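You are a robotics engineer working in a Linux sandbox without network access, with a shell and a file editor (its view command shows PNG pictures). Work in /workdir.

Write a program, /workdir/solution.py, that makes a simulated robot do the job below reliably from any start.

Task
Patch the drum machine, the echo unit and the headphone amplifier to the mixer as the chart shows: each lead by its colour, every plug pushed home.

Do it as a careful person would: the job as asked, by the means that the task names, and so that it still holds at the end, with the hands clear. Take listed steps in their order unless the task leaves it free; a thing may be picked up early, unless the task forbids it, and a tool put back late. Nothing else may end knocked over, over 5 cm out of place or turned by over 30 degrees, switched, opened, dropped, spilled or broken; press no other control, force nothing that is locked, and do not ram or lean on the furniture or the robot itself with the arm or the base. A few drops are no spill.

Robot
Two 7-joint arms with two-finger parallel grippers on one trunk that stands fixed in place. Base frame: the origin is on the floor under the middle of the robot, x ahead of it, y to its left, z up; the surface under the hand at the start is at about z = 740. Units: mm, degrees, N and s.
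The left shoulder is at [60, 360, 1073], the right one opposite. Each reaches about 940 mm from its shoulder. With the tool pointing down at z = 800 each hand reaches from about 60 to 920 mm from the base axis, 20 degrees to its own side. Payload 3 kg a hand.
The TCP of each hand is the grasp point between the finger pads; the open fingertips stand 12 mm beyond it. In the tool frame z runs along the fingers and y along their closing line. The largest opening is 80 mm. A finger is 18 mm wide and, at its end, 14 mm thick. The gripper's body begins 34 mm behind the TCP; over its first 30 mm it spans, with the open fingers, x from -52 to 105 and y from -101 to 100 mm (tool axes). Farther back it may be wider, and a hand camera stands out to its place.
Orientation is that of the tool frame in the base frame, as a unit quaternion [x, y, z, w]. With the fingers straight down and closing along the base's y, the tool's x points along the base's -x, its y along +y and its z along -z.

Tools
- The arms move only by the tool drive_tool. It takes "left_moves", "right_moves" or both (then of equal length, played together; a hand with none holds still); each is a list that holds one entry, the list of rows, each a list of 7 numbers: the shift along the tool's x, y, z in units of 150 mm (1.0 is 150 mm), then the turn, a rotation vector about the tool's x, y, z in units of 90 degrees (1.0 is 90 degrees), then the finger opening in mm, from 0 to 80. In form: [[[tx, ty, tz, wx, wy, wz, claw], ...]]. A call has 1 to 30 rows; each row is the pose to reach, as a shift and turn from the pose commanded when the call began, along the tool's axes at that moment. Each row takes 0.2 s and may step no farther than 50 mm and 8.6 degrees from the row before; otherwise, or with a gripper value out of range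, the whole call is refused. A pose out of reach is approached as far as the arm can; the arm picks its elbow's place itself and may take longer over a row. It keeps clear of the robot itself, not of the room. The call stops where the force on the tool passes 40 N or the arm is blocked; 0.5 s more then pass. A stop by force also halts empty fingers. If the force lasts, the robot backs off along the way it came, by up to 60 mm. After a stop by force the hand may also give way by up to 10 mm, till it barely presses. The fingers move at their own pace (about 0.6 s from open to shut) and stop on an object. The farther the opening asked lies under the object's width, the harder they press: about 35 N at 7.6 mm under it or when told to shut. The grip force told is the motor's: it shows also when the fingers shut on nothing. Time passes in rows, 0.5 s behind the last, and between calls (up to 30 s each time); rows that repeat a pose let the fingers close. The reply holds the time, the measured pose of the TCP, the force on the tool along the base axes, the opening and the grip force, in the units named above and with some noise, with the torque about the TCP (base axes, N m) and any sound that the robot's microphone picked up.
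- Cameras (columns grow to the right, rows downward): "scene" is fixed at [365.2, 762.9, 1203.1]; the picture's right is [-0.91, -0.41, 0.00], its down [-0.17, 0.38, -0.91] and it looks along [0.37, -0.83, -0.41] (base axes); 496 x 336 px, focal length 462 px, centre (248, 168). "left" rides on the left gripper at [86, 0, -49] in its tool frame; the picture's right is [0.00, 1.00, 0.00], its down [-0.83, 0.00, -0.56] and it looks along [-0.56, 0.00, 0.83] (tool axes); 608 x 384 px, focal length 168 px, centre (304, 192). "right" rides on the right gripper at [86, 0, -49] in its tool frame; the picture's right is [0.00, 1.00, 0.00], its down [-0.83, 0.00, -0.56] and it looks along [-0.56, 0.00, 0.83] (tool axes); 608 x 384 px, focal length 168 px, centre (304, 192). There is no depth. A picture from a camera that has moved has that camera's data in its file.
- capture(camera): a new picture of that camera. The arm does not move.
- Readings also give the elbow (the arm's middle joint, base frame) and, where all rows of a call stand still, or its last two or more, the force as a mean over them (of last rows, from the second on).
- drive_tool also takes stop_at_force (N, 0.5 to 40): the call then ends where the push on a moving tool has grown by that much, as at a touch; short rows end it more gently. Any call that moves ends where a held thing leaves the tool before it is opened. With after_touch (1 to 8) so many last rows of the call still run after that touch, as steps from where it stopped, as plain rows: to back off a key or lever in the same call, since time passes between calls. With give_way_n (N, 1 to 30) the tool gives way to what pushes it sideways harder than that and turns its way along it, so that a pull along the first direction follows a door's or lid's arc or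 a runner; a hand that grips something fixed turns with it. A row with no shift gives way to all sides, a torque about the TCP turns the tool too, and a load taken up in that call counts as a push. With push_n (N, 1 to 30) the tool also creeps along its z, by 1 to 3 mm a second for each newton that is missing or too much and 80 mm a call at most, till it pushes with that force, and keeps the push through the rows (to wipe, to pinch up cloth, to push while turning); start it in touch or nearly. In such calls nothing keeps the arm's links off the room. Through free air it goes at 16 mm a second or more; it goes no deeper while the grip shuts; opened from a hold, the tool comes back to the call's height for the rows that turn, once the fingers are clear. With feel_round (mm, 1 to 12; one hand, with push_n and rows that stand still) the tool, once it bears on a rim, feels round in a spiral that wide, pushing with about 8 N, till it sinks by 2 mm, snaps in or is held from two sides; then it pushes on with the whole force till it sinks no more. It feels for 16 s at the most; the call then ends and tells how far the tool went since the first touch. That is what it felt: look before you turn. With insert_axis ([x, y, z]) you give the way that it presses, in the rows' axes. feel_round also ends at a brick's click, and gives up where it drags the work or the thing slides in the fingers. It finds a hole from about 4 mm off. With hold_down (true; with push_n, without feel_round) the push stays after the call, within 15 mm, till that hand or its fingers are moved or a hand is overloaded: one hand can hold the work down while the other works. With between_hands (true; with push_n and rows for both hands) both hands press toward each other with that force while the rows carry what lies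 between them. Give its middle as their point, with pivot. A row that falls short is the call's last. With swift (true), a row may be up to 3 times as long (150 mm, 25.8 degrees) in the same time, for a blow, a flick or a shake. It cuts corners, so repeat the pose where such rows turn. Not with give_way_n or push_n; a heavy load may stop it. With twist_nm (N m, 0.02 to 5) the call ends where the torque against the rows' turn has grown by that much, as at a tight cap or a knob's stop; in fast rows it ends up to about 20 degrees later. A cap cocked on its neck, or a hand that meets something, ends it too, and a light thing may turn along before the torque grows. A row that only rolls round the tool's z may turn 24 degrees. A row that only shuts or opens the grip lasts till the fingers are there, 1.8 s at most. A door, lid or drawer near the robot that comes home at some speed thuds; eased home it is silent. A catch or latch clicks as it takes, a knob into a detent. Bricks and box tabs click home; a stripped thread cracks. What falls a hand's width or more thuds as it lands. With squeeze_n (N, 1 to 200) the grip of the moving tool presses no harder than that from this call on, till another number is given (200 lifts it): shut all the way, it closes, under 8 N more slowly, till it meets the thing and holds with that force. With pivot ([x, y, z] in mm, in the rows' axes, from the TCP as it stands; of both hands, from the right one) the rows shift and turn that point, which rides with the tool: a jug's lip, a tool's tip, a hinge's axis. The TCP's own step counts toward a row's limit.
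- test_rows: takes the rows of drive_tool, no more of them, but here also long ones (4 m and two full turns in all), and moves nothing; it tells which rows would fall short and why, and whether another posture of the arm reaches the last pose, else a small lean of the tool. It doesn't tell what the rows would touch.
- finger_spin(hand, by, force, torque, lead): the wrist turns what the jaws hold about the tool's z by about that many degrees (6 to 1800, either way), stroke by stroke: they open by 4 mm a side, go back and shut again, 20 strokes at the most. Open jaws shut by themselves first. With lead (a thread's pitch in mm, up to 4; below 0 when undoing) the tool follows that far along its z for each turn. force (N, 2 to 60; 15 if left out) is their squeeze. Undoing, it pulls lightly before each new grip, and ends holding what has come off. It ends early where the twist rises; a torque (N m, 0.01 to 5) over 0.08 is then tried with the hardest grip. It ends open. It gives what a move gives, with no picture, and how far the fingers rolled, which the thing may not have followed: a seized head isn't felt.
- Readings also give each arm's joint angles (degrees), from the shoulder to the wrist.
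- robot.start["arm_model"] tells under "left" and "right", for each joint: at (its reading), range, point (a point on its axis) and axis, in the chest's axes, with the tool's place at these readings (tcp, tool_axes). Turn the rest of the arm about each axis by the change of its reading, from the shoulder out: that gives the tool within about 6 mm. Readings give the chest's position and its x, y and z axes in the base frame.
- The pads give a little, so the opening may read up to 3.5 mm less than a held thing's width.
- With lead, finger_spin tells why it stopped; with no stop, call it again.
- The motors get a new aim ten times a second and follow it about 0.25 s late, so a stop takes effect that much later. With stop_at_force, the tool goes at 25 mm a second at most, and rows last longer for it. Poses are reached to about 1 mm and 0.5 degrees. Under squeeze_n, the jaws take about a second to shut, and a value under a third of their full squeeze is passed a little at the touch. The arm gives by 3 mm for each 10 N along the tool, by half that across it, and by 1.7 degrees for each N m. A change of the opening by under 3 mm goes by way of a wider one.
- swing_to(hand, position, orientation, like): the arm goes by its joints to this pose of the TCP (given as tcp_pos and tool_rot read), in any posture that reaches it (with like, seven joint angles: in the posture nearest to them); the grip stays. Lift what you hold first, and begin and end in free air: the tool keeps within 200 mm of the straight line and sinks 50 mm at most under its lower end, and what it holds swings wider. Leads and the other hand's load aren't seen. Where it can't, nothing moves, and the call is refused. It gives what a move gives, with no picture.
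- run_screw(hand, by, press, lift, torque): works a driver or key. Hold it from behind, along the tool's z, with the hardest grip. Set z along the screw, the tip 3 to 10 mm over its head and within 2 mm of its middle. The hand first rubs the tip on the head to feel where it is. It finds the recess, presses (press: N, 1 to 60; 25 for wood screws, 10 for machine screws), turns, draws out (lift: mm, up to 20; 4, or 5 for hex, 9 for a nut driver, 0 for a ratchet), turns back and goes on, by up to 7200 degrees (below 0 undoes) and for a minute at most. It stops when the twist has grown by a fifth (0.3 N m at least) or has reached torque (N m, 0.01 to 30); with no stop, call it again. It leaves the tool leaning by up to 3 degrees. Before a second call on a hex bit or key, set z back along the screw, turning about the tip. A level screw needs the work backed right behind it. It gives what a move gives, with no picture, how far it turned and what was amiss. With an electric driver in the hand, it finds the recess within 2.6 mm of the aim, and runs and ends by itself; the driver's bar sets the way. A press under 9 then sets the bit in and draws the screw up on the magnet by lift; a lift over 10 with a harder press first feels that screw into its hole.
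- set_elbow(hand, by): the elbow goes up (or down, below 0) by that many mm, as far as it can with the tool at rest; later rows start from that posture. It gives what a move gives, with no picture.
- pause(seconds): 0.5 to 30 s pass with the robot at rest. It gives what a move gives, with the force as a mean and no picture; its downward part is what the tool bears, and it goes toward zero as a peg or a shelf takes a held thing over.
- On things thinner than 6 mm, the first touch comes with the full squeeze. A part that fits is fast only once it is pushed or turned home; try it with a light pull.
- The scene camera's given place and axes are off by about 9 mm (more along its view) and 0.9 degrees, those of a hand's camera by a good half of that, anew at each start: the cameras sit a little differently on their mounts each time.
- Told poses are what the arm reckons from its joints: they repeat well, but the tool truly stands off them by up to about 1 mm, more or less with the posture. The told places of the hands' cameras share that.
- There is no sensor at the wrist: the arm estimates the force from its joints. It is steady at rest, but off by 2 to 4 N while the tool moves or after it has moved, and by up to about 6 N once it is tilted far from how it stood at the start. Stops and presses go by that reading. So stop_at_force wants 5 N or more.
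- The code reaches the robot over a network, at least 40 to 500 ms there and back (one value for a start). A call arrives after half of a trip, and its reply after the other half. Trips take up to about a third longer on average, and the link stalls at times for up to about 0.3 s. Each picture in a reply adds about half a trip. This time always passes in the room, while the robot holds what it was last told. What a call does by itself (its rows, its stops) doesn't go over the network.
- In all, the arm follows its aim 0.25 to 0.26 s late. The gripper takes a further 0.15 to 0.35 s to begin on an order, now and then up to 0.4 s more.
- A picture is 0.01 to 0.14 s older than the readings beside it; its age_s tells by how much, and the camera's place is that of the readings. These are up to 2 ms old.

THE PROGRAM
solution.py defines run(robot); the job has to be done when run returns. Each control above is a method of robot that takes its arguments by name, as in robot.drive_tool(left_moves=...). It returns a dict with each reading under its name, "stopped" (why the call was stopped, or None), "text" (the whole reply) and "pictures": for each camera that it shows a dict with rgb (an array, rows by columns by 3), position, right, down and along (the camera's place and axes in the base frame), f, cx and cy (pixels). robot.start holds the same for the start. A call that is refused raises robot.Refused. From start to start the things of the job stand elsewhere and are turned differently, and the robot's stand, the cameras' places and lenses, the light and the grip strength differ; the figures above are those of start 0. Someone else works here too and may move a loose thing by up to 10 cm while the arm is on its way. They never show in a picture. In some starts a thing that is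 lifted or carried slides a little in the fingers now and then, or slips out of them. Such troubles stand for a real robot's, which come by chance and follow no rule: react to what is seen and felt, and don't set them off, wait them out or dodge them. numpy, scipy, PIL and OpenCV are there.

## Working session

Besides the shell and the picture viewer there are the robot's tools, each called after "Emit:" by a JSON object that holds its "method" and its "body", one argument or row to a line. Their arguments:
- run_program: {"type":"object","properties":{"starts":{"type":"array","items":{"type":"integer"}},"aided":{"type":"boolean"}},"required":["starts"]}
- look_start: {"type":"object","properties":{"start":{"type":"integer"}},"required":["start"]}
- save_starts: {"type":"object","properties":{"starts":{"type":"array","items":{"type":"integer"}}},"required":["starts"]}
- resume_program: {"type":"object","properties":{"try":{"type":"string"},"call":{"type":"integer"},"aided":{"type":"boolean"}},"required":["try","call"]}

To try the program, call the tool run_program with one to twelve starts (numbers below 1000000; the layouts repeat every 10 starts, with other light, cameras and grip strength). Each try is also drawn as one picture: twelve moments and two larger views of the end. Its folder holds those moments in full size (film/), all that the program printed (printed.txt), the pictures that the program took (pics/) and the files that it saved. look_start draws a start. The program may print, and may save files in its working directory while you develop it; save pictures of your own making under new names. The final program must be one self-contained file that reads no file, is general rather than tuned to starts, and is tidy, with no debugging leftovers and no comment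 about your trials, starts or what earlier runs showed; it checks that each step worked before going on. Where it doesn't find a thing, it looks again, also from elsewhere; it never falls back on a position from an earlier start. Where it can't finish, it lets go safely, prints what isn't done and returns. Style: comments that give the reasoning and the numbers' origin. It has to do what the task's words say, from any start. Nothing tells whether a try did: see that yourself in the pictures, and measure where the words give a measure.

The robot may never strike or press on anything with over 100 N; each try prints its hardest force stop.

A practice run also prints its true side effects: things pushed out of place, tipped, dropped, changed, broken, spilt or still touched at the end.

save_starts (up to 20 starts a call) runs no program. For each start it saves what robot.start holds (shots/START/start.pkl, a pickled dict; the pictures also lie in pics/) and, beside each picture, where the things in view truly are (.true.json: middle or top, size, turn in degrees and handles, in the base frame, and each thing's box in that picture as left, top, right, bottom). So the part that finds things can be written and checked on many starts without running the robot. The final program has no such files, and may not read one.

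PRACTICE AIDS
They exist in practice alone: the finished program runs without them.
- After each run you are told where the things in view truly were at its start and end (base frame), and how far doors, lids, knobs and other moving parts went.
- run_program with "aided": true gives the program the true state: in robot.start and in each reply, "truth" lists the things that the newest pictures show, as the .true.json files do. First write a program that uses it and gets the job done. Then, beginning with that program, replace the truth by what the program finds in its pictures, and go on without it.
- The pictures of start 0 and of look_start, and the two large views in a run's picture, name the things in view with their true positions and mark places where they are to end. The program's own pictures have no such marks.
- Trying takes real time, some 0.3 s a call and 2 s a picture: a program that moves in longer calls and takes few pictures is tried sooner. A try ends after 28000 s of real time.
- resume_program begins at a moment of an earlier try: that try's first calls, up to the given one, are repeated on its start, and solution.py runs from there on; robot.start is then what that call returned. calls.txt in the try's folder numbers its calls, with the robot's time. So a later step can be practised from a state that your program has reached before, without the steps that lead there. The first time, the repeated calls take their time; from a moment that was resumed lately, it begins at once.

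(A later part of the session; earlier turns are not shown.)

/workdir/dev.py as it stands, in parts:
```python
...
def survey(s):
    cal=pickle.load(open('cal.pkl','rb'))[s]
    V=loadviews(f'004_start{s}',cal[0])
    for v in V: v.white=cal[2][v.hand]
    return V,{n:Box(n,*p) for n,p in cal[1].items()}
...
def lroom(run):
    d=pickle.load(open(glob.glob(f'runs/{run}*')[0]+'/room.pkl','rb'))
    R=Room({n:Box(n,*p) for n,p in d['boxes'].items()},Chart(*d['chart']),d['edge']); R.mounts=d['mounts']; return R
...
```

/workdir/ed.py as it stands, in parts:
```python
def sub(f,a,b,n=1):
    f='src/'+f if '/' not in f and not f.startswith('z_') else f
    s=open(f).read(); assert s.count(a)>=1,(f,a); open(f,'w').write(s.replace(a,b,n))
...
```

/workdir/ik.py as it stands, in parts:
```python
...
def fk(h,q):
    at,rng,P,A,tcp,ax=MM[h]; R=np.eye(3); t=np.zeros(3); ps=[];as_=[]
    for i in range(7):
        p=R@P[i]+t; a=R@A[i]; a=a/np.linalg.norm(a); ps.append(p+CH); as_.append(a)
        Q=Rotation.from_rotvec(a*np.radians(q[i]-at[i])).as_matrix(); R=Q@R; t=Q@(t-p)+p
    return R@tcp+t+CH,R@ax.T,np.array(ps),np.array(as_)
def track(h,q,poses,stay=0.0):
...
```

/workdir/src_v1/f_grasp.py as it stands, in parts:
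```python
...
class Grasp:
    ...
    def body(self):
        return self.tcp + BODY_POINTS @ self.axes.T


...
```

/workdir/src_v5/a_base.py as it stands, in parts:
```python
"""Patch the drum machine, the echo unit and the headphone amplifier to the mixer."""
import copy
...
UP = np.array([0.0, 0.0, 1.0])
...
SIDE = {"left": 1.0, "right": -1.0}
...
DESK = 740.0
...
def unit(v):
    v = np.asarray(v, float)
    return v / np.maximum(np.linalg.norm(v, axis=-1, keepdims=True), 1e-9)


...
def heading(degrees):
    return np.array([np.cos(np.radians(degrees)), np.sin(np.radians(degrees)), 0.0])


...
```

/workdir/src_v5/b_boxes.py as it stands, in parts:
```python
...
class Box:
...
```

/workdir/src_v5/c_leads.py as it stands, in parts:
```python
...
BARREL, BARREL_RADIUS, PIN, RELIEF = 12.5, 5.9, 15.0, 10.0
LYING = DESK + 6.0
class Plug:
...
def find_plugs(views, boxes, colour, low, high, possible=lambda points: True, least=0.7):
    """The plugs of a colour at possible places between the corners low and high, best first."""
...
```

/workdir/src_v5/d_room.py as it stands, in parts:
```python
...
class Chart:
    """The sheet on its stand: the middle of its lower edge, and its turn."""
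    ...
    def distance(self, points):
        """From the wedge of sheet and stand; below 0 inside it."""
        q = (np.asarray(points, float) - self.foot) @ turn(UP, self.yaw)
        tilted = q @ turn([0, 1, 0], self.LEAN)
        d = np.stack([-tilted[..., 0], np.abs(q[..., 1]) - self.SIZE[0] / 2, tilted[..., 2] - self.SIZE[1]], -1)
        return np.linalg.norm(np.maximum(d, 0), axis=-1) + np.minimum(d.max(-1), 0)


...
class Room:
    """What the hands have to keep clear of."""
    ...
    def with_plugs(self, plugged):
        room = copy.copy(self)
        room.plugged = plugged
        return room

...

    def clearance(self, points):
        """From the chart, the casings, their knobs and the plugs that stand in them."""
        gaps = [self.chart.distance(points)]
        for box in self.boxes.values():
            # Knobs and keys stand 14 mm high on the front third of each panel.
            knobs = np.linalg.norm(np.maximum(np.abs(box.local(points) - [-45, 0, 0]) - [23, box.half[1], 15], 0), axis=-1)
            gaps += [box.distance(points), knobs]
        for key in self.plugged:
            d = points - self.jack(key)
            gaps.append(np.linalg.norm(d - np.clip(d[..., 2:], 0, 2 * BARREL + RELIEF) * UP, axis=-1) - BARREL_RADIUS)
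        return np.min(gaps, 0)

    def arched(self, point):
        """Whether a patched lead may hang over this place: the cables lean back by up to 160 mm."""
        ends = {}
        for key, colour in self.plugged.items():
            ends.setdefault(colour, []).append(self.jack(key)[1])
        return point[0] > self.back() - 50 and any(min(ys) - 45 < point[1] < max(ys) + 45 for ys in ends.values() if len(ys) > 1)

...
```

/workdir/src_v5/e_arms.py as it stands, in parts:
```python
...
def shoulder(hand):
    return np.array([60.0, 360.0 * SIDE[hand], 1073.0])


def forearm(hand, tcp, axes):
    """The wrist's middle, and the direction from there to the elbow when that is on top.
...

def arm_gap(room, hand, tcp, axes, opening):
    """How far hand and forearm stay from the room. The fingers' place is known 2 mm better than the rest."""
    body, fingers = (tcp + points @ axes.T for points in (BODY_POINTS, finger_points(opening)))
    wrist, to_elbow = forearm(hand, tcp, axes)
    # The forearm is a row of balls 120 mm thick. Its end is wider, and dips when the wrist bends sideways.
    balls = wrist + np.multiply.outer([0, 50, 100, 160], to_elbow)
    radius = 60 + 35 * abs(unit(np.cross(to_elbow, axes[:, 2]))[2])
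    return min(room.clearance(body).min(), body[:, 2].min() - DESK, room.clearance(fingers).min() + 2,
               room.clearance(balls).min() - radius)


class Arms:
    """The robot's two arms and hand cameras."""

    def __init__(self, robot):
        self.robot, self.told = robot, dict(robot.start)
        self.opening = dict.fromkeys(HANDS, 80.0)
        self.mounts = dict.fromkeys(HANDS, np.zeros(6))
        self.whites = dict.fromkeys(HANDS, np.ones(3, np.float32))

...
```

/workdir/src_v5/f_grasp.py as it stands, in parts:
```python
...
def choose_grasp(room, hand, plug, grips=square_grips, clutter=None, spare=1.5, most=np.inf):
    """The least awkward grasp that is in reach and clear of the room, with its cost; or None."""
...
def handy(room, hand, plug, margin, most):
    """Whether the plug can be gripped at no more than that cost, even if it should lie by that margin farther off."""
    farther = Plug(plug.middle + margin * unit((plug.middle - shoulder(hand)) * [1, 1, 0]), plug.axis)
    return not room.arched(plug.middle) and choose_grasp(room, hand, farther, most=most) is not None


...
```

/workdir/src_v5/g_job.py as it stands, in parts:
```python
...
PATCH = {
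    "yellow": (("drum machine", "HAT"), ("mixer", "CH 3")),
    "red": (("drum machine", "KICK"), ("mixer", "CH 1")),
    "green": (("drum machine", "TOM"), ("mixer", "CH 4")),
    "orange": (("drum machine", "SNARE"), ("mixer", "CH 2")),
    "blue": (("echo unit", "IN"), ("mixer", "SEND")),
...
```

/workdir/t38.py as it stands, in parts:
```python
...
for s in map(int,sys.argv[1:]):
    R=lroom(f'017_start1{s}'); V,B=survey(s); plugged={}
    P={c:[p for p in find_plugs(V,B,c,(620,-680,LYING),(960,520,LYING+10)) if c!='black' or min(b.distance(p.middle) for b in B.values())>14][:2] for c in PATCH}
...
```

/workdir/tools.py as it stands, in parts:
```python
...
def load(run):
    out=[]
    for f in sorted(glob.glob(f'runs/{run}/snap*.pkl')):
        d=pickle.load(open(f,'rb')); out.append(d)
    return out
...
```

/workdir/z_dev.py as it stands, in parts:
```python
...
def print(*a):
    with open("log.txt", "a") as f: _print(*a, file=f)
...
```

```bash
cd /workdir && python - <<'E'
from ed import sub
sub('src/d_room.py','''    def clearance(self, points):
        """From the chart, the casings, their knobs and the plugs that stand in them."""''','''    def clearance(self, points, plug_radius=BARREL_RADIUS):
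        """From the chart, the casings, their knobs and the plugs that stand in them."""''')
sub('src/d_room.py','''* UP, axis=-1) - BARREL_RADIUS)''','''* UP, axis=-1) - plug_radius)''')
sub('src/e_arms.py','''    # The forearm is a row of balls 120 mm thick. Its end is wider, and dips when the wrist bends sideways.
    balls = wrist + np.multiply.outer([0, 50, 100, 160], to_elbow)
    radius = 60 + 35 * abs(unit(np.cross(to_elbow, axes[:, 2]))[2])
    return min(room.clearance(body).min(), body[:, 2].min() - DESK, room.clearance(fingers).min() + 2,
               room.clearance(balls).min() - radius)
''','''    # The forearm is a row of balls 120 mm thick. Its end is wider, and dips when the wrist bends sideways.
    balls, inward = wrist + np.multiply.outer([0, 50, 100, 160], to_elbow), SIDE[hand] * unit(np.cross(to_elbow, axes[:, 2]))
    # A housing stands out there on the inner side. Its place is unsure by 25 mm, so it keeps wide of standing plugs.
    housing = wrist + 75 * inward[None]
    return min(room.clearance(body).min(), body[:, 2].min() - DESK, room.clearance(fingers).min() + 2,
               room.clearance(balls).min() - 60 - 35 * abs(inward[2]), room.clearance(housing, 50).min() - 40)
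''')
E
cat > t51.py <<'E'
exec(open('dev.py').read())
import sys
new_gap=arm_gap
src=open('src_v5/e_arms.py').read(); exec(src[src.index('def arm_gap'):src.index('class Arms')]); old_gap=arm_gap
for s in map(int,sys.argv[1:]):
    R=lroom(f'017_start1{s}'); V,B=survey(s); plugged={}
    P={c:[p for p in find_plugs(V,B,c,(620,-680,LYING),(960,520,LYING+10)) if c!='black' or min(b.distance(p.middle) for b in B.values())>14][:2] for c in PATCH}
    if s==5: P['black']=[Plug(np.array([917.,-560,746]),heading(-84))]+P['black'][:1]
    for c,keys in PATCH.items():
        taker='left' if keys[0][0]=='drum machine' else 'right'; later=R.with_plugs(plugged)
        plugs=sorted(P[c],key=lambda p:-SIDE[taker]*p.middle[1])
        res=[]
        for g in (old_gap,new_gap):
            arm_gap=g
            h=[handy(later,taker,p,5,6.5) for p in plugs]
            out=f'{[int(x) for x in h]}'
            if not any(h):
                for p in plugs:
                    plan=choose_grasp(later,taker,p,askew_grips)
                    out+=f" {p.middle[:2].round()}{'A' if later.arched(p.middle) else ''} "+(f"c{plan[0]:.1f} {plan[1].angles.round()} gap{new_gap(later,taker,plan[1].tcp,plan[1].axes,plan[1].opening):.0f}" if plan else '-')
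            res.append(out)
        if res[0]!=res[1] or len(res[0])>8: print(s,c,*(res if res[0]!=res[1] else res[:1]),sep=' | ')
        plugged.update(dict.fromkeys(keys,c))
E
(python t51.py 0 1 2 3 4 > a.txt &  python t51.py 5 6 7 8 9 > b.txt; wait); cat a.txt b.txt
```

```text
0 | yellow | [0, 0] [927. 248.] c6.3 [191.  40.   0.] gap10 [812. -64.] c6.5 [143.  30.   0.] gap16
1 | black | [0, 0] [ 880. -446.] c1.0 [119.  20.   0.] gap18 [ 850. -120.]A c1.6 [ 78. -20.   4.] gap11
3 | green | [0, 0] [908. 412.] c2.1 [232.  35.   0.] gap7 [870.  83.]A c2.5 [-55. -30.   0.] gap12 | [0, 0] [908. 412.] c2.5 [ 44. -30.   0.] gap13 [870.  83.]A c2.5 [-55. -30.   0.] gap12
4 | green | [0, 0] [930. 358.] c3.7 [220.  40.  -4.] gap-38 [872.  32.]A - | [0, 0] [930. 358.] - [872.  32.]A -
4 | black | [1, 0] | [0, 0] [ 886. -410.] c1.5 [-54. -20.   0.] gap19 [870. -77.]A c2.5 [ 52. -30.   0.] gap13
5 | green | [0, 0] [913. 204.] c4.8 [202.  40.   0.] gap-11 [ 842. -120.]A - | [0, 0] [913. 204.] c7.2 [186.  30.   0.] gap9 [ 842. -120.]A -
5 | purple | [0, 0] [ 792. -434.]A c1.2 [-88.   0.   4.] gap10 [ 889. -124.]A c3.6 [ 52. -30.   4.] gap4
5 | black | [0, 0] [ 917. -560.] c5.5 [152.  40.   0.] gap-45 [ 876. -229.]A c1.9 [128.  30.   0.] gap-23 | [0, 0] [ 917. -560.] - [ 876. -229.]A c2.1 [ 56. -20.   0.] gap13
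6 | green | [0, 0] [872. 316.] c0.9 [99. 15.  4.] gap39 [872. -14.]A -
7 | black | [0, 0] [ 911. -529.] c4.5 [154.  30.   0.] gap6 [ 871. -197.]A c3.8 [152.  20.   0.] gap0 | [0, 0] [ 911. -529.] c5.6 [-26. -30.   0.] gap6 [ 871. -197.]A c4.0 [ 40. -25.   0.] gap13
8 | black | [0, 0] [ 887. -493.] c3.3 [ 45. -30.   0.] gap13 [ 878. -160.]A c7.3 [ 20. -20.   0.] gap7
9 | green | [0, 0] [881. 201.] c1.4 [295. -30.   0.] gap13 [ 885. -131.] -
9 | black | [1, 0] | [0, 0] [ 877. -531.] c1.2 [-60. -25.   0.] gap14 [ 837. -200.]A c0.0 [96. -5.  0.] gap47
```

```bash
cd /workdir && cat > t52.py <<'E'
exec(open('dev.py').read())
import ik
def forearm2(hand,tcp,axes,n=3):
    along=axes[:,2]; back=shoulder(hand)-tcp
    for _ in range(n):
        wrist=tcp-207*along+88*unit(back-along*(back@along))
        reach,home=np.linalg.norm(shoulder(hand)-wrist),unit(shoulder(hand)-wrist)
        bend=np.arccos(np.clip((reach**2+393**2-327**2)/(2*393*reach),-1,1))
        e,back=(home*np.cos(a)+unit(UP-home*home[2])*np.sin(a) for a in (bend,bend+np.radians(12.1)))
    return wrist,e,back
rows=[]
for f in sorted(glob.glob('runs/033_start*/v*take*.pkl')+glob.glob('runs/033_start45/v*r_trouble*.pkl')+glob.glob('runs/026_start*/v*take*.pkl')):
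    d=pickle.load(open(f,'rb')); t=d['told']; h=d['hand']; q=t[h+'_joint angles']; tcp,ax,ps,as_=ik.fk(h,q)
    T=np.array(t[h+'_tcp_pos']); A=Rotation.from_quat(t[h+'_tool_rot']).as_matrix()
    w,e=forearm(h,T,A); w2,e2,b=forearm2(h,T,A)
    j=lambda v:(SIDE[h]*np.degrees(np.arctan2(v@A[:,1],v@A[:,0]))+225)%360-225
    hs=lambda w,v:w+75*SIDE[h]*unit(np.cross(v,A[:,2]))
    true=ps[4]+75*as_[5]*(1 if h=='right' else np.sign(as_[5]@np.cross(-as_[4],A[:,2]))*1)
    rows.append((f[5:-4],q[2],q[5],np.linalg.norm(w-ps[4]),np.linalg.norm(w2-ps[4]),j(e)-q[6],j(b)-q[6],np.linalg.norm(hs(w,e)-true),np.linalg.norm(hs(w2,b)-true),np.linalg.norm(shoulder(h)-ps[4]),np.linalg.norm(shoulder(h)-w),np.linalg.norm(shoulder(h)-w2)))
a=np.array([r[1:] for r in rows]); print(np.percentile(np.abs(a),[50,90,100],axis=0))
for r in sorted(rows,key=lambda r:-r[3])[:22]: print(r[0],np.array(r[1:]).round())
E
python t52.py
```

```text
[[ 18.2   49.8   15.1   13.48   8.51   8.85  28.74  25.74 672.13 670.48 671.65]
 [ 29.55  62.4   33.37  22.7   13.93  14.68 143.25 141.61 699.95 699.11 699.75]
 [ 40.9   82.    57.66  43.35  20.7   51.87 205.79 179.04 714.31 711.21 712.55]]
026_start30/v022_l_take [ -2.  12.  58.  33. -11.  21. 206. 179. 644. 629. 632.]
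026_start35/v034_r_take [ -3.   9.  56.  42. -11.  32.  61.  41. 643. 629. 630.]
033_start40/v031_l_take [ -3.  12.  56.  31. -10.  21. 204. 177. 643. 628. 631.]
026_start27/v027_r_take [ -6.  15.  54.  16.  -6.  13.  57.  20. 638. 624. 631.]
033_start45/v158_r_take [ -4.   9.  54.  38. -10.  29.  58.  39. 642. 630. 631.]
026_start22/v166_r_take [-16.  36.  53.   1.  -1.   5.  54.   7. 535. 517. 536.]
033_start45/v206_r_take [ -8.   5.  53.  43.  -5.  46.  55.  48. 631. 619. 619.]
026_start35/v022_l_take [ -2.  25.  51.  10.  -8.   4. 199. 159. 651. 638. 647.]
026_start22/v165_r_take [-15.  42.  50.   2.  -2.   4.  51.   5. 521. 504. 522.]
026_start34/v022_l_take [ -4.  26.  46.   6.  -7.   4. 195. 156. 653. 642. 650.]
033_start45/v236_r_take [  5.  20.  45.  15. -13.  -0.  51.  15. 648. 638. 643.]
026_start30/v023_l_take [  3.  16.  45.  23. -13.   9. 194. 172. 685. 676. 678.]
026_start35/v035_r_take [  2.  13.  44.  28. -14.  12.  50.  28. 686. 678. 679.]
026_start27/v028_r_take [ -3.  18.  44.  13.  -9.   9.  47.  16. 678. 669. 673.]
033_start40/v032_l_take [  2.  16.  44.  21. -13.   8. 192. 171. 685. 676. 678.]
033_start45/v252_r_take [  3.  18.  43.  15. -12.   1.  48.  15. 647. 637. 641.]
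033_start45/v284_r_take [  2.  18.  43.  13. -11.   2.  47.  13. 647. 637. 642.]
033_start45/v207_r_take [ -2.  10.  43.  28. -10.  20.  47.  30. 676. 669. 670.]
033_start45/v268_r_take [  2.  18.  42.  13. -11.   2.  46.  14. 646. 638. 642.]
033_start45/v159_r_take [  1.  13.  42.  25. -13.  11.  47.  26. 686. 679. 680.]
033_start45/v300_r_take [  1.  18.  42.  12. -10.   3.  46.  12. 647. 638. 643.]
033_start45/v348_r_take [  1.  18.  41.  12. -10.   3.  45.  12. 647. 638. 643.]
```

```bash
cd /workdir && cat > t53.py <<'E'
exec(open('dev.py').read())
import ik,re
def show(run,vn,adv):
    D=glob.glob(f'runs/{run}*')[0]
    d=pickle.load(open(glob.glob(f'{D}/v{vn:03d}*.pkl')[0],'rb')); t=d['told']; h=d['hand']; q=t[h+'_joint angles']
    T=np.array(t[h+'_tcp_pos']); A=Rotation.from_quat(t[h+'_tool_rot']).as_matrix()
    q=ik.track(h,q,[(T+k*adv/4*A[:,2],A) for k in range(1,5)])[-1][0]
    tcp,ax,ps,as_=ik.fk(h,q)
    st=[f for f in sorted(glob.glob(D+'/state*.pkl'))]
    L=open(D+'/log.txt').read(); cs=[(int(c),int(v)) for c,v in re.findall(r'^== .* c=(\d+) v=(\d+)',L,re.M)]
    c=max(c for c,v in cs if v<vn); st=pickle.load(open(f'{D}/state{c:04d}.pkl','rb'))
    room=Room({n:Box(n,*p) for n,p in st['boxes'].items()},Chart(*st['chart']),st['edge']); room.plugged=st['plugged']
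    a6=as_[5]*np.sign(as_[5][1])*-SIDE[h]
    print(run,vn,q.round(),'tcp',tcp.round(),'wrist',ps[4].round(),a6,'clear',[round(float(room.clearance((ps[4]+o*a6-k*as_[4])[None])[0])) for o,k in ((0,0),(40,0),(80,0),(80,60),(80,130))],'model',round(arm_gap(room,h,T+adv*A[:,2],A,40)))
show('033_start45',145,0); show('033_start45',177,0); show('033_start45',159,42)
for r,v in (('033_start44',60),('033_start45',67),('033_start40',32),('033_start31',66)): show(r,v,42)
print(BARREL,RELIEF)
E
python t53.py; grep -A6 "== green" runs/033_start44/log.txt | cut -c1-200 | head -20
```

```text
033_start45 145 [  -8.   71.   -9.   60.  -24.   10. -138.] tcp [ 903. -549.  798.] wrist [ 710. -516.  909.] [-0.1   0.89 -0.44] clear [117, 81, 50, 91, 154] model -38
033_start45 177 [ -14.   81.    5.   41.  -39.   30. -126.] tcp [ 910. -555.  768.] wrist [ 738. -508.  906.] [-0.14  0.87 -0.47] clear [118, 83, 56, 75, 131] model -22
033_start45 159 [ -17.   85.    7.   40.  -41.   20. -137.] tcp [ 915. -560.  756.] wrist [ 726. -528.  873.] [-0.12  0.89 -0.44] clear [103, 70, 35, 51, 111] model -44
033_start44 60 [   5.   82.   -6.   41.  -39.   30. -107.] tcp [928. 356. 758.] wrist [751. 335. 896.] [-0.39 -0.7  -0.6 ] clear [113, 86, 62, 45, 93] model -39
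033_start45 67 [  16.   82.   -6.   40.  -39.   36. -104.] tcp [907. 205. 757.] wrist [735. 201. 902.] [-0.51 -0.6  -0.62] clear [122, 92, 67, 47, 91] model -23
033_start40 32 [   4.   83.    7.   43.  -45.   21. -130.] tcp [926. 248. 756.] wrist [741. 283. 880.] [-0.47 -0.73 -0.49] clear [116, 83, 55, 28, 77] model 11
033_start31 66 [ 17.  80. -24.  42.  -1.  53.  78.] tcp [876. 315. 756.] wrist [753. 261. 937.] [-0.21 -0.89 -0.41] clear [166, 140, 119, 119, 150] model 22
12.5 10.0
== green TOM wide=False t=459 c=241 v=54
  plugs [872.5  28.4 746. ] b-99 z0.00 s0.96; [930.8 356.8 746. ] b80 z0.00 s0.94; plans t=471 c=249
  note bring left [930.8 356.8 746. ] (np.float64(3.7), array([220.3,  40. ,  -4. ])) [856.9 356.1 778.4]
  note spares (1.5,) [931.1 357.1 746. ] 0.9585252391653439 (np.float64(3.7239002267573693), array([929.2, 356.5, 758.4]), 46.0)
  note run up 0.0
  note width 10.8
  note place [857.2 356.5 778.4] [  25.5  -11.9    0.  -109.8]
== green TOM wide=False t=508 c=262 v=60
  plugs [887.1  53.8 746. ] b-59 z0.00 s0.97; [856.4 367.  746. ] b68 z0.00 s0.96; plans 0.7 [856.2 366.5 754.9] [ 9. -4.  0. 68.]; t=520 c=270
  note spares (1.5,) [856.6 367.7 746. ] 0.9393738809917654 (np.float64(0.1637396694214876), array([856.5, 367.2, 754.9]), 22.0)
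  note run up 0.0 [-60.1  36.4   0. ]
  note width 10.8
  plugs [ 725.    60.2 1084.7] b-146 z-1.00 s0.92; plans t=594 c=302
  [v069_r_caught t=603 c=307 w=1.9 F=[-2.2, 0.5, 0.5] M=[0.31, 0.06, -0.43] q3=24.0]
```

```bash
cd /workdir && sed -i 's/room.clearance(housing, 50)/room.clearance(housing, 35)/' src/e_arms.py && (python t51.py 3 4 > a.txt &  python t51.py 5 7 9 > b.txt; wait); cat a.txt b.txt; cat src/c_leads.py | sed -n 1,268p
```

```text
3 | green | [0, 0] [908. 412.] c2.1 [232.  35.   0.] gap22 [870.  83.]A c2.5 [-55. -30.   0.] gap12
4 | green | [0, 0] [930. 358.] c3.7 [220.  40.  -4.] gap-23 [872.  32.]A - | [0, 0] [930. 358.] c6.5 [  8. -30.   0.] gap13 [872.  32.]A -
5 | green | [0, 0] [913. 204.] c4.8 [202.  40.   0.] gap4 [ 842. -120.]A - | [0, 0] [913. 204.] c6.1 [194.  35.   0.] gap10 [ 842. -120.]A -
5 | purple | [0, 0] [ 792. -434.]A c1.2 [-88.   0.   4.] gap10 [ 889. -124.]A c3.6 [ 52. -30.   4.] gap4
5 | black | [0, 0] [ 917. -560.] c5.5 [152.  40.   0.] gap-30 [ 876. -229.]A c1.9 [128.  30.   0.] gap-8 | [0, 0] [ 917. -560.] - [ 876. -229.]A c2.1 [ 56. -20.   0.] gap13
7 | black | [0, 0] [ 911. -529.] c4.5 [154.  30.   0.] gap11 [ 871. -197.]A c3.8 [152.  20.   0.] gap12
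9 | green | [0, 0] [881. 201.] c1.4 [295. -30.   0.] gap13 [ 885. -131.] -


# ---------------------------------------------------------------- the leads in the pictures

# Colours as they show when the jacks' metal collars are made neutral.
LEAD_COLOURS = {
    "red": (160, 40, 36), "orange": (180, 92, 24), "yellow": (185, 155, 24), "green": (36, 112, 52),
    "blue": (44, 76, 150), "purple": (92, 48, 128), "pink": (200, 116, 148), "black": (50, 49, 48)}
ROOM_COLOURS = {
    "wood": (145, 108, 70), "glossy wood": (150, 126, 106), "mixer": (84, 90, 102), "echo unit": (30, 104, 100),
    "wall": (150, 154, 118)}

# A plug along its axis, from the barrel's middle toward the pin (mm).
BARREL, BARREL_RADIUS, PIN, RELIEF = 12.5, 5.9, 15.0, 10.0
LYING = DESK + 6.0


class Plug:
    def __init__(self, middle, axis, score=1.0):
        self.middle, self.axis, self.score = np.array(middle, float), unit(axis), score

    def at(self, along):
        return self.middle + np.multiply.outer(along, self.axis)


def hue(rgb):
    """Colour without brightness; the offset keeps the grain of dark pixels down."""
    logs = np.log(np.asarray(rgb, np.float32) + 12.0)
    return logs - logs.mean(-1, keepdims=True)


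def pixel_rays(view):
    if "rays" not in view.cache:
        rows, columns = view.rgb.shape[:2]
        view.cache["rays"] = view.ray(grid(np.arange(rows), np.arange(columns))[..., ::-1]).astype(np.float32)
    return view.cache["rays"]


def sight_range(view, boxes):
    """For each pixel, how far it can see before the view's own hand or a box is in the way."""
    if "range" not in view.cache:
        far = np.full(view.rgb.shape[:2], 2000.0, np.float32)
        for box in boxes.values():
            rays, eye = pixel_rays(view) @ turn(UP, box.yaw).astype(np.float32), box.local(view.eye)
            with np.errstate(divide="ignore", invalid="ignore"):
                planes = [(np.float32(b - eye)) / rays for b in ([*-box.half - 1, -60], [*box.half + 1, 1])]
            enter, leave = np.minimum(*planes).max(-1), np.maximum(*planes).min(-1)
            far = np.where((enter < leave) & (enter > 0), np.minimum(far, enter), far)
        gap = view.opening / 2
        parts = [grid([-24, 24], [-108, 108], [-33, -45])]
        for s in (-1, 1):
            parts.append(grid([-11, 11], [s * (gap - 1), s * (gap + 16)], [-12, 14]))
            parts.append(np.concatenate([grid([-12, 12], [s * (gap + 2), s * (gap + 18)], [-10]),
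                                         grid([-14, 14], [s * (gap + 8), s * (gap + 30)], [-38])]))
        for part in parts:
            outline = view.project(view.tcp + part.reshape(-1, 3) @ view.tool.T)
            cv2.fillConvexPoly(far, cv2.convexHull(outline.round().astype(np.int32)), 0.0)
        far[[0, 1, -2, -1]] = far[:, [0, 1, -2, -1]] = 0
        view.cache["range"] = far
    return view.cache["range"]


def ramp(value, zero, one):
    return np.clip((value - zero) / (one - zero), 0, 1)


def on_wood(rgb, fits):
    """For each lead, the share of each pixel that it covers on the desk; and where there is desk."""
    woody = (fits["wood"] > 0.35).astype(np.float32)
    wood = np.array(ROOM_COLOURS["wood"], np.float32)
    if woody.sum() > 2000:
        wood = unit(np.median(rgb[woody > 0], 0)) * np.linalg.norm(wood)
    # Light and exposure vary, so brightness is judged against the wood close by.
    woody = np.maximum(woody, fits["glossy wood"] > 0.7)
    wood_near = cv2.blur(woody, (35, 35))
    relative = rgb * (wood_near[..., None] + 1e-3) / (cv2.blur(rgb * woody[..., None], (35, 35)) + 1e-3 * wood)
    red, blue = relative[..., 0], relative[..., 2]
    blends = {}
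    for name, colour in LEAD_COLOURS.items():
        # A pixel is a blend of lead and wood, each in unknown shade, and lies in their plane.
        parts = rgb @ np.linalg.pinv(np.array([colour, wood])).astype(np.float32)
        share = parts[..., 0] / np.maximum(parts.sum(-1), 1e-3)
        astray = rgb @ unit(np.cross(colour, wood)) / (np.linalg.norm(rgb, axis=-1) + 30)
        blend = ramp(share, 0.08, 0.9) * ramp(share, 1.9, 1.5)
        # Some blends share a hue: purple with pink, blue with black, orange with shaded wood. Brightness differs.
        if name == "black":
            blend = ramp(red, 0.88, 0.45) * ramp(share, -0.25, 0.35) * ramp(blue, 1.7, 1.4)
        elif name in ("orange", "yellow"):
            blend *= np.maximum(ramp(red, 0.8, 1.0), ramp(share, 0.6, 0.9))
        elif name == "pink":
            blend *= ramp(red, 0.8, 0.95)
        elif name != "red":
            blend *= ramp(red, 1.05, 0.9) * (ramp(blue, 0.95, 1.2) if name == "blue" else 1)
        blend *= ramp(np.abs(astray) - 0.05 * np.clip(share, 0, 1), 0.04, 0.01)
        if name not in ("black", "orange"):
            # A facet that mirrors a lamp pales, but keeps its place on the colour wheel. Orange has
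            # the wood's place, and yellow is so near it that it has to outshine the wood in all channels.
            own = unit(colour - np.mean(colour))
            chroma, off = rgb @ own, np.abs(rgb @ unit(np.cross(own, [1, 1, 1])))
            shine, slack = (relative.min(-1), 2) if name == "yellow" else (relative.max(-1), 6)
            gloss = ramp(shine, 1.05, 1.22) * ramp(chroma, 8, 16) * ramp(off - 0.1 * chroma, slack + 4, slack)
            if name == "yellow":
                # In a sheen it pales toward the wood's hue, but is both brighter and more colourful than that.
                vivid = ramp(relative[..., 1], 1.15, 1.55) * ramp(chroma / np.maximum(rgb / relative @ own, 1), 1.1, 1.4)
                blend = np.maximum(blend, vivid * ramp(off - 0.1 * chroma, 10, 5))
            blend = np.maximum(blend, np.minimum(gloss, cv2.erode(np.maximum(blend, gloss), None)))
        blends[name] = blend
    return blends, wood_near > 0.2


def darkness(view):
    """Black has a third of the brightness of a wall or a sheet behind it, a pin over half."""
    green = cv2.GaussianBlur(view.rgb[..., 1], (0, 0), 0.6) + 1
    return ramp(green / cv2.morphologyEx(green, cv2.MORPH_CLOSE, np.ones((35, 35))), 0.68, 0.42)


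def colour_maps(view):
    """For each lead, a picture of the share of each pixel that it covers."""
    if "colours" not in view.cache:
        rgb = cv2.GaussianBlur(view.rgb / view.white, (0, 0), 0.6) + 1
        hues = hue(rgb)
        fits = {n: np.exp(-((hues - hue(c)) ** 2).sum(-1) / (2 * 0.13 ** 2))
                for n, c in {**LEAD_COLOURS, **ROOM_COLOURS}.items()}
        total = sum(fits.values()) + 1e-3
        maps = {name: fits[name] / total * (name != "black") for name in LEAD_COLOURS}
        if view.axes[2, 2] > 0:
            maps["black"] = darkness(view)
        else:
            blends, desk = on_wood(rgb, fits)
            maps = {name: np.where(desk, blends[name], maps[name]) for name in maps}
        view.cache["colours"] = {name: image.astype(np.float32) for name, image in maps.items()}
    return view.cache["colours"]


def range_for(view, boxes, colour):
    """As sight_range, but black does not show against the casings at all."""
    far = sight_range(view, boxes)
    return cv2.erode(np.where(far < 1999, 0, far).astype(np.float32), np.ones((5, 5))) if colour == "black" else far


def seen_in(views, boxes, colour, images, points):
    """The images' values at points of the room, one row for each view; NaN where it cannot see."""
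    rows = []
    for view, image in zip(views, images):
        clear = view.sample(range_for(view, boxes, colour), points) > np.linalg.norm(points - view.eye, axis=-1) - 2
        rows.append(np.where(clear, view.sample(image, points), np.nan))
    return np.array(rows)


def agreed(rows, doubt=0.5):
    """The mean over the views that see a point, drawn toward zero where they are few."""
    return np.nansum(rows, 0) / (np.isfinite(rows).sum(0) + doubt)


def plug_outline(eye, rays, middle, axis):
    """How far (mm) each ray passes outside a plug's coloured parts, and where along the plug."""
    cos = rays @ axis
    sin = np.sqrt(np.maximum(1 - cos ** 2, 0.01))
    across = np.abs(np.cross(axis, rays) @ (middle - eye)) / sin
    along = (cos * (rays @ (middle - eye)) - axis @ (middle - eye)) / sin ** 2
    outside = []
    for start, end, radius in ((-BARREL, BARREL, BARREL_RADIUS), (-BARREL - RELIEF, 0, 3.2), (-45, 0, 2.0)):
        cap = np.sqrt(np.maximum(radius ** 2 - across ** 2, 0)) * np.abs(cos)
        outside.append(np.maximum(across - radius, np.maximum(start - along, along - end) * sin - cap))
    return np.min(outside, 0), along


def fit_plug(views, boxes, colour, plug, lying=False):
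    """Lay a plug's outline over the colour in all views. Its score is 1 for a full match."""
    for _ in range(2):
        patches = []
        for view in views:
            distance = np.linalg.norm(plug.middle - view.eye)
            if distance > 420 or not view.sees(plug.middle):
                continue
            u, v = view.project(plug.middle).round().astype(int)
            half, step = int(50 * view.f / distance) + 4, 1 + int(110 / distance)
            window = np.s_[max(v - half, 0):v + half:step, max(u - half, 0):u + half:step]
            rays = pixel_rays(view)[window].reshape(-1, 3)
            outside, along = plug_outline(view.eye, rays, plug.middle, plug.axis)
            near = (outside < 6) & (along > -34)
            near |= plug_outline(view.eye, rays, plug.at(BARREL), plug.axis)[0] < 2
            use = near & (range_for(view, boxes, colour)[window].ravel() > distance - 8)
            if (use & (outside < 0)).sum() > 0.5 * (near & (outside < 0)).sum() + 4:
                shown = colour_maps(view)[colour][window].ravel()[use]
                patches.append((view.eye, rays[use], shown, 0.6 * distance / view.f))
        if len(patches) < 2:
            return Plug(plug.middle, plug.axis, 0.0)
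        side = unit(np.cross(UP, plug.axis) + [1e-3, 0, 0])

        def pose(x, old=plug, side=side):
            if lying:
                return np.array([*old.middle[:2] + x[:2], LYING]), heading(bearing(old.axis) + 3 * x[2])
            return old.middle + x[:3], unit(old.axis + (x[3] * side + x[4] * np.cross(old.axis, side)) / 20)

        def drawn(x, patches=patches):
            return np.concatenate([0.5 - 0.5 * np.tanh(plug_outline(eye, rays, *pose(x))[0] / (2 * blur))
                                   for eye, rays, _, blur in patches])

        shown = np.concatenate([patch[2] for patch in patches])
        x = least_squares(lambda x: np.append(drawn(x) - shown, 0.03 * x), np.zeros(3 if lying else 5),
                          max_nfev=12, xtol=1e-2, ftol=1e-3).x
        plug = Plug(*pose(x), 1 - ((drawn(x) - shown) ** 2).sum() / (drawn(x) ** 2).sum())
    return plug


def guess_plug(views, boxes, colour, near, lying):
    """The plug's rough pose, by trying a few marks of its shape in many places and directions."""
    step, half = 1.5, 48
    corner = near - half
    room = corner + step * grid(*[np.arange(2 * half / step + 1)] * 3)
    if lying:
        corner[2], room = LYING, room[:, :, :1] * [1, 1, 0] + LYING * UP
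    shown = agreed(seen_in(views, boxes, colour, [colour_maps(v)[colour] for v in views], room))
    # along, across, weight: the colour fills the barrel, runs on as the cable, and ends at the pin.
    marks = np.array([(a, b, 1.0) for a in (-10, -3, 3, 10) for b in (-3.5, 3.5)]
                     + [(a, 0, 1.5) for a in (-17, -24, -31)] + [(a, b, -1.0) for a in (19, 25) for b in (-3, 3)]
                     + [(a, b, -0.7) for a in (-8, 0, 8) for b in (-10, 10)]
                     + [(a, b, -0.7) for a in (-19, -27) for b in (-7, 7)])
    tilts = np.radians([0] if lying else [0, -25, 25, -50, 50, -75])
    axes = np.array([heading(a) * np.cos(t) + UP * np.sin(t) for t in tilts for a in range(0, 360, 10)])
    spots = marks[:, :1] * axes[:, None] + marks[:, 1:2] * unit(np.cross(UP, axes))[:, None]
    shifts = np.arange(-10, 11, 2.5)
    middles = near + grid(shifts, shifts, [LYING - near[2]] if lying else shifts[::2]).reshape(-1, 3)
    cells = ((middles[:, None, None] + spots - corner) / step).round().astype(int)
    merit = shown[tuple(np.moveaxis(cells, -1, 0))] @ marks[:, 2] - 0.8 * np.abs(axes[:, 2])
    i, j = np.unravel_index(merit.argmax(), merit.shape)
    return Plug(middles[i], axes[j])


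def find_plugs(views, boxes, colour, low, high, possible=lambda points: True, least=0.7):
    """The plugs of a colour at possible places between the corners low and high, best first."""
    # A barrel shows as a patch three times as thick as the cable.
    thick = [cv2.distanceTransform((colour_maps(v)[colour] > 0.45).astype(np.uint8), cv2.DIST_L2, 3) / v.f
             for v in views]
    points = grid(*[np.arange(a, b + 1, step) for a, b, step in zip(low, high, (3.0, 3.0, 5.0))]).reshape(-1, 3)
    radii = seen_in(views, boxes, colour, thick, points) * [np.linalg.norm(points - v.eye, axis=1) for v in views]
    merit = agreed(ramp(radii, 2.5, 6.0) * ramp(radii, 16, 11), 1.0) * possible(points)
    plugs = []
    for _ in range(3):
        if merit.max() < 0.15:
            break
        near = points[merit.argmax()]
        plug = fit_plug(views, boxes, colour, guess_plug(views, boxes, colour, near, False))
        if near[2] < LYING + 18:
            # Height and tilt show less well than the rest, and most plugs lie flat on the desk.
            flat = fit_plug(views, boxes, colour, guess_plug(views, boxes, colour, near, True), True)
            if flat.score > plug.score - 0.025 or plug.at(np.array([-BARREL, BARREL]))[:, 2].min() < LYING - 1.5:
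                plug = flat
        merit[np.linalg.norm(points - near, axis=1) < 30] = 0
        if plug.score > least and possible(plug.middle) and all(np.linalg.norm(plug.middle - p.middle) > 20 for p in plugs):
            plugs.append(plug)
    return sorted(plugs, key=lambda p: -p.score)


def shift_seen(view, colour, plug, line):
    """How far along a line a plug shows from where it should be, or None if it does not show clearly."""
    shown = darkness(view) if colour == "black" else colour_maps(view)[colour]
    # along, across: the colour fills the barrel, and is not beside it nor beside the strain relief.
    inside = np.array([(a, b) for a in (-10, -5, 0, 5, 9) for b in (-3.5, 0, 3.5)] + [(-16, 0), (-20, 0)])
    outside = np.array([(a, b) for a in (-10, -5, 0, 5) for b in (-8.5, 8.5)] + [(-19, -6.5), (-19, 6.5)])
    merits = {}
    for shift, slide, tilt in itertools.product(range(-18, 19), (-4, 0, 4), range(-24, 25, 8)):
        frame = np.array([plug.axis, line]) @ turn(np.cross(plug.axis, line), tilt)
        found = [view.sample(shown, plug.at(slide) + shift * line + marks @ frame).mean() for marks in (inside, outside)]
        merits[shift] = max(merits.get(shift, 0), found[0] - found[1])
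    best = max(merits, key=merits.get)
    return best if merits[best] > 0.5 else None
```

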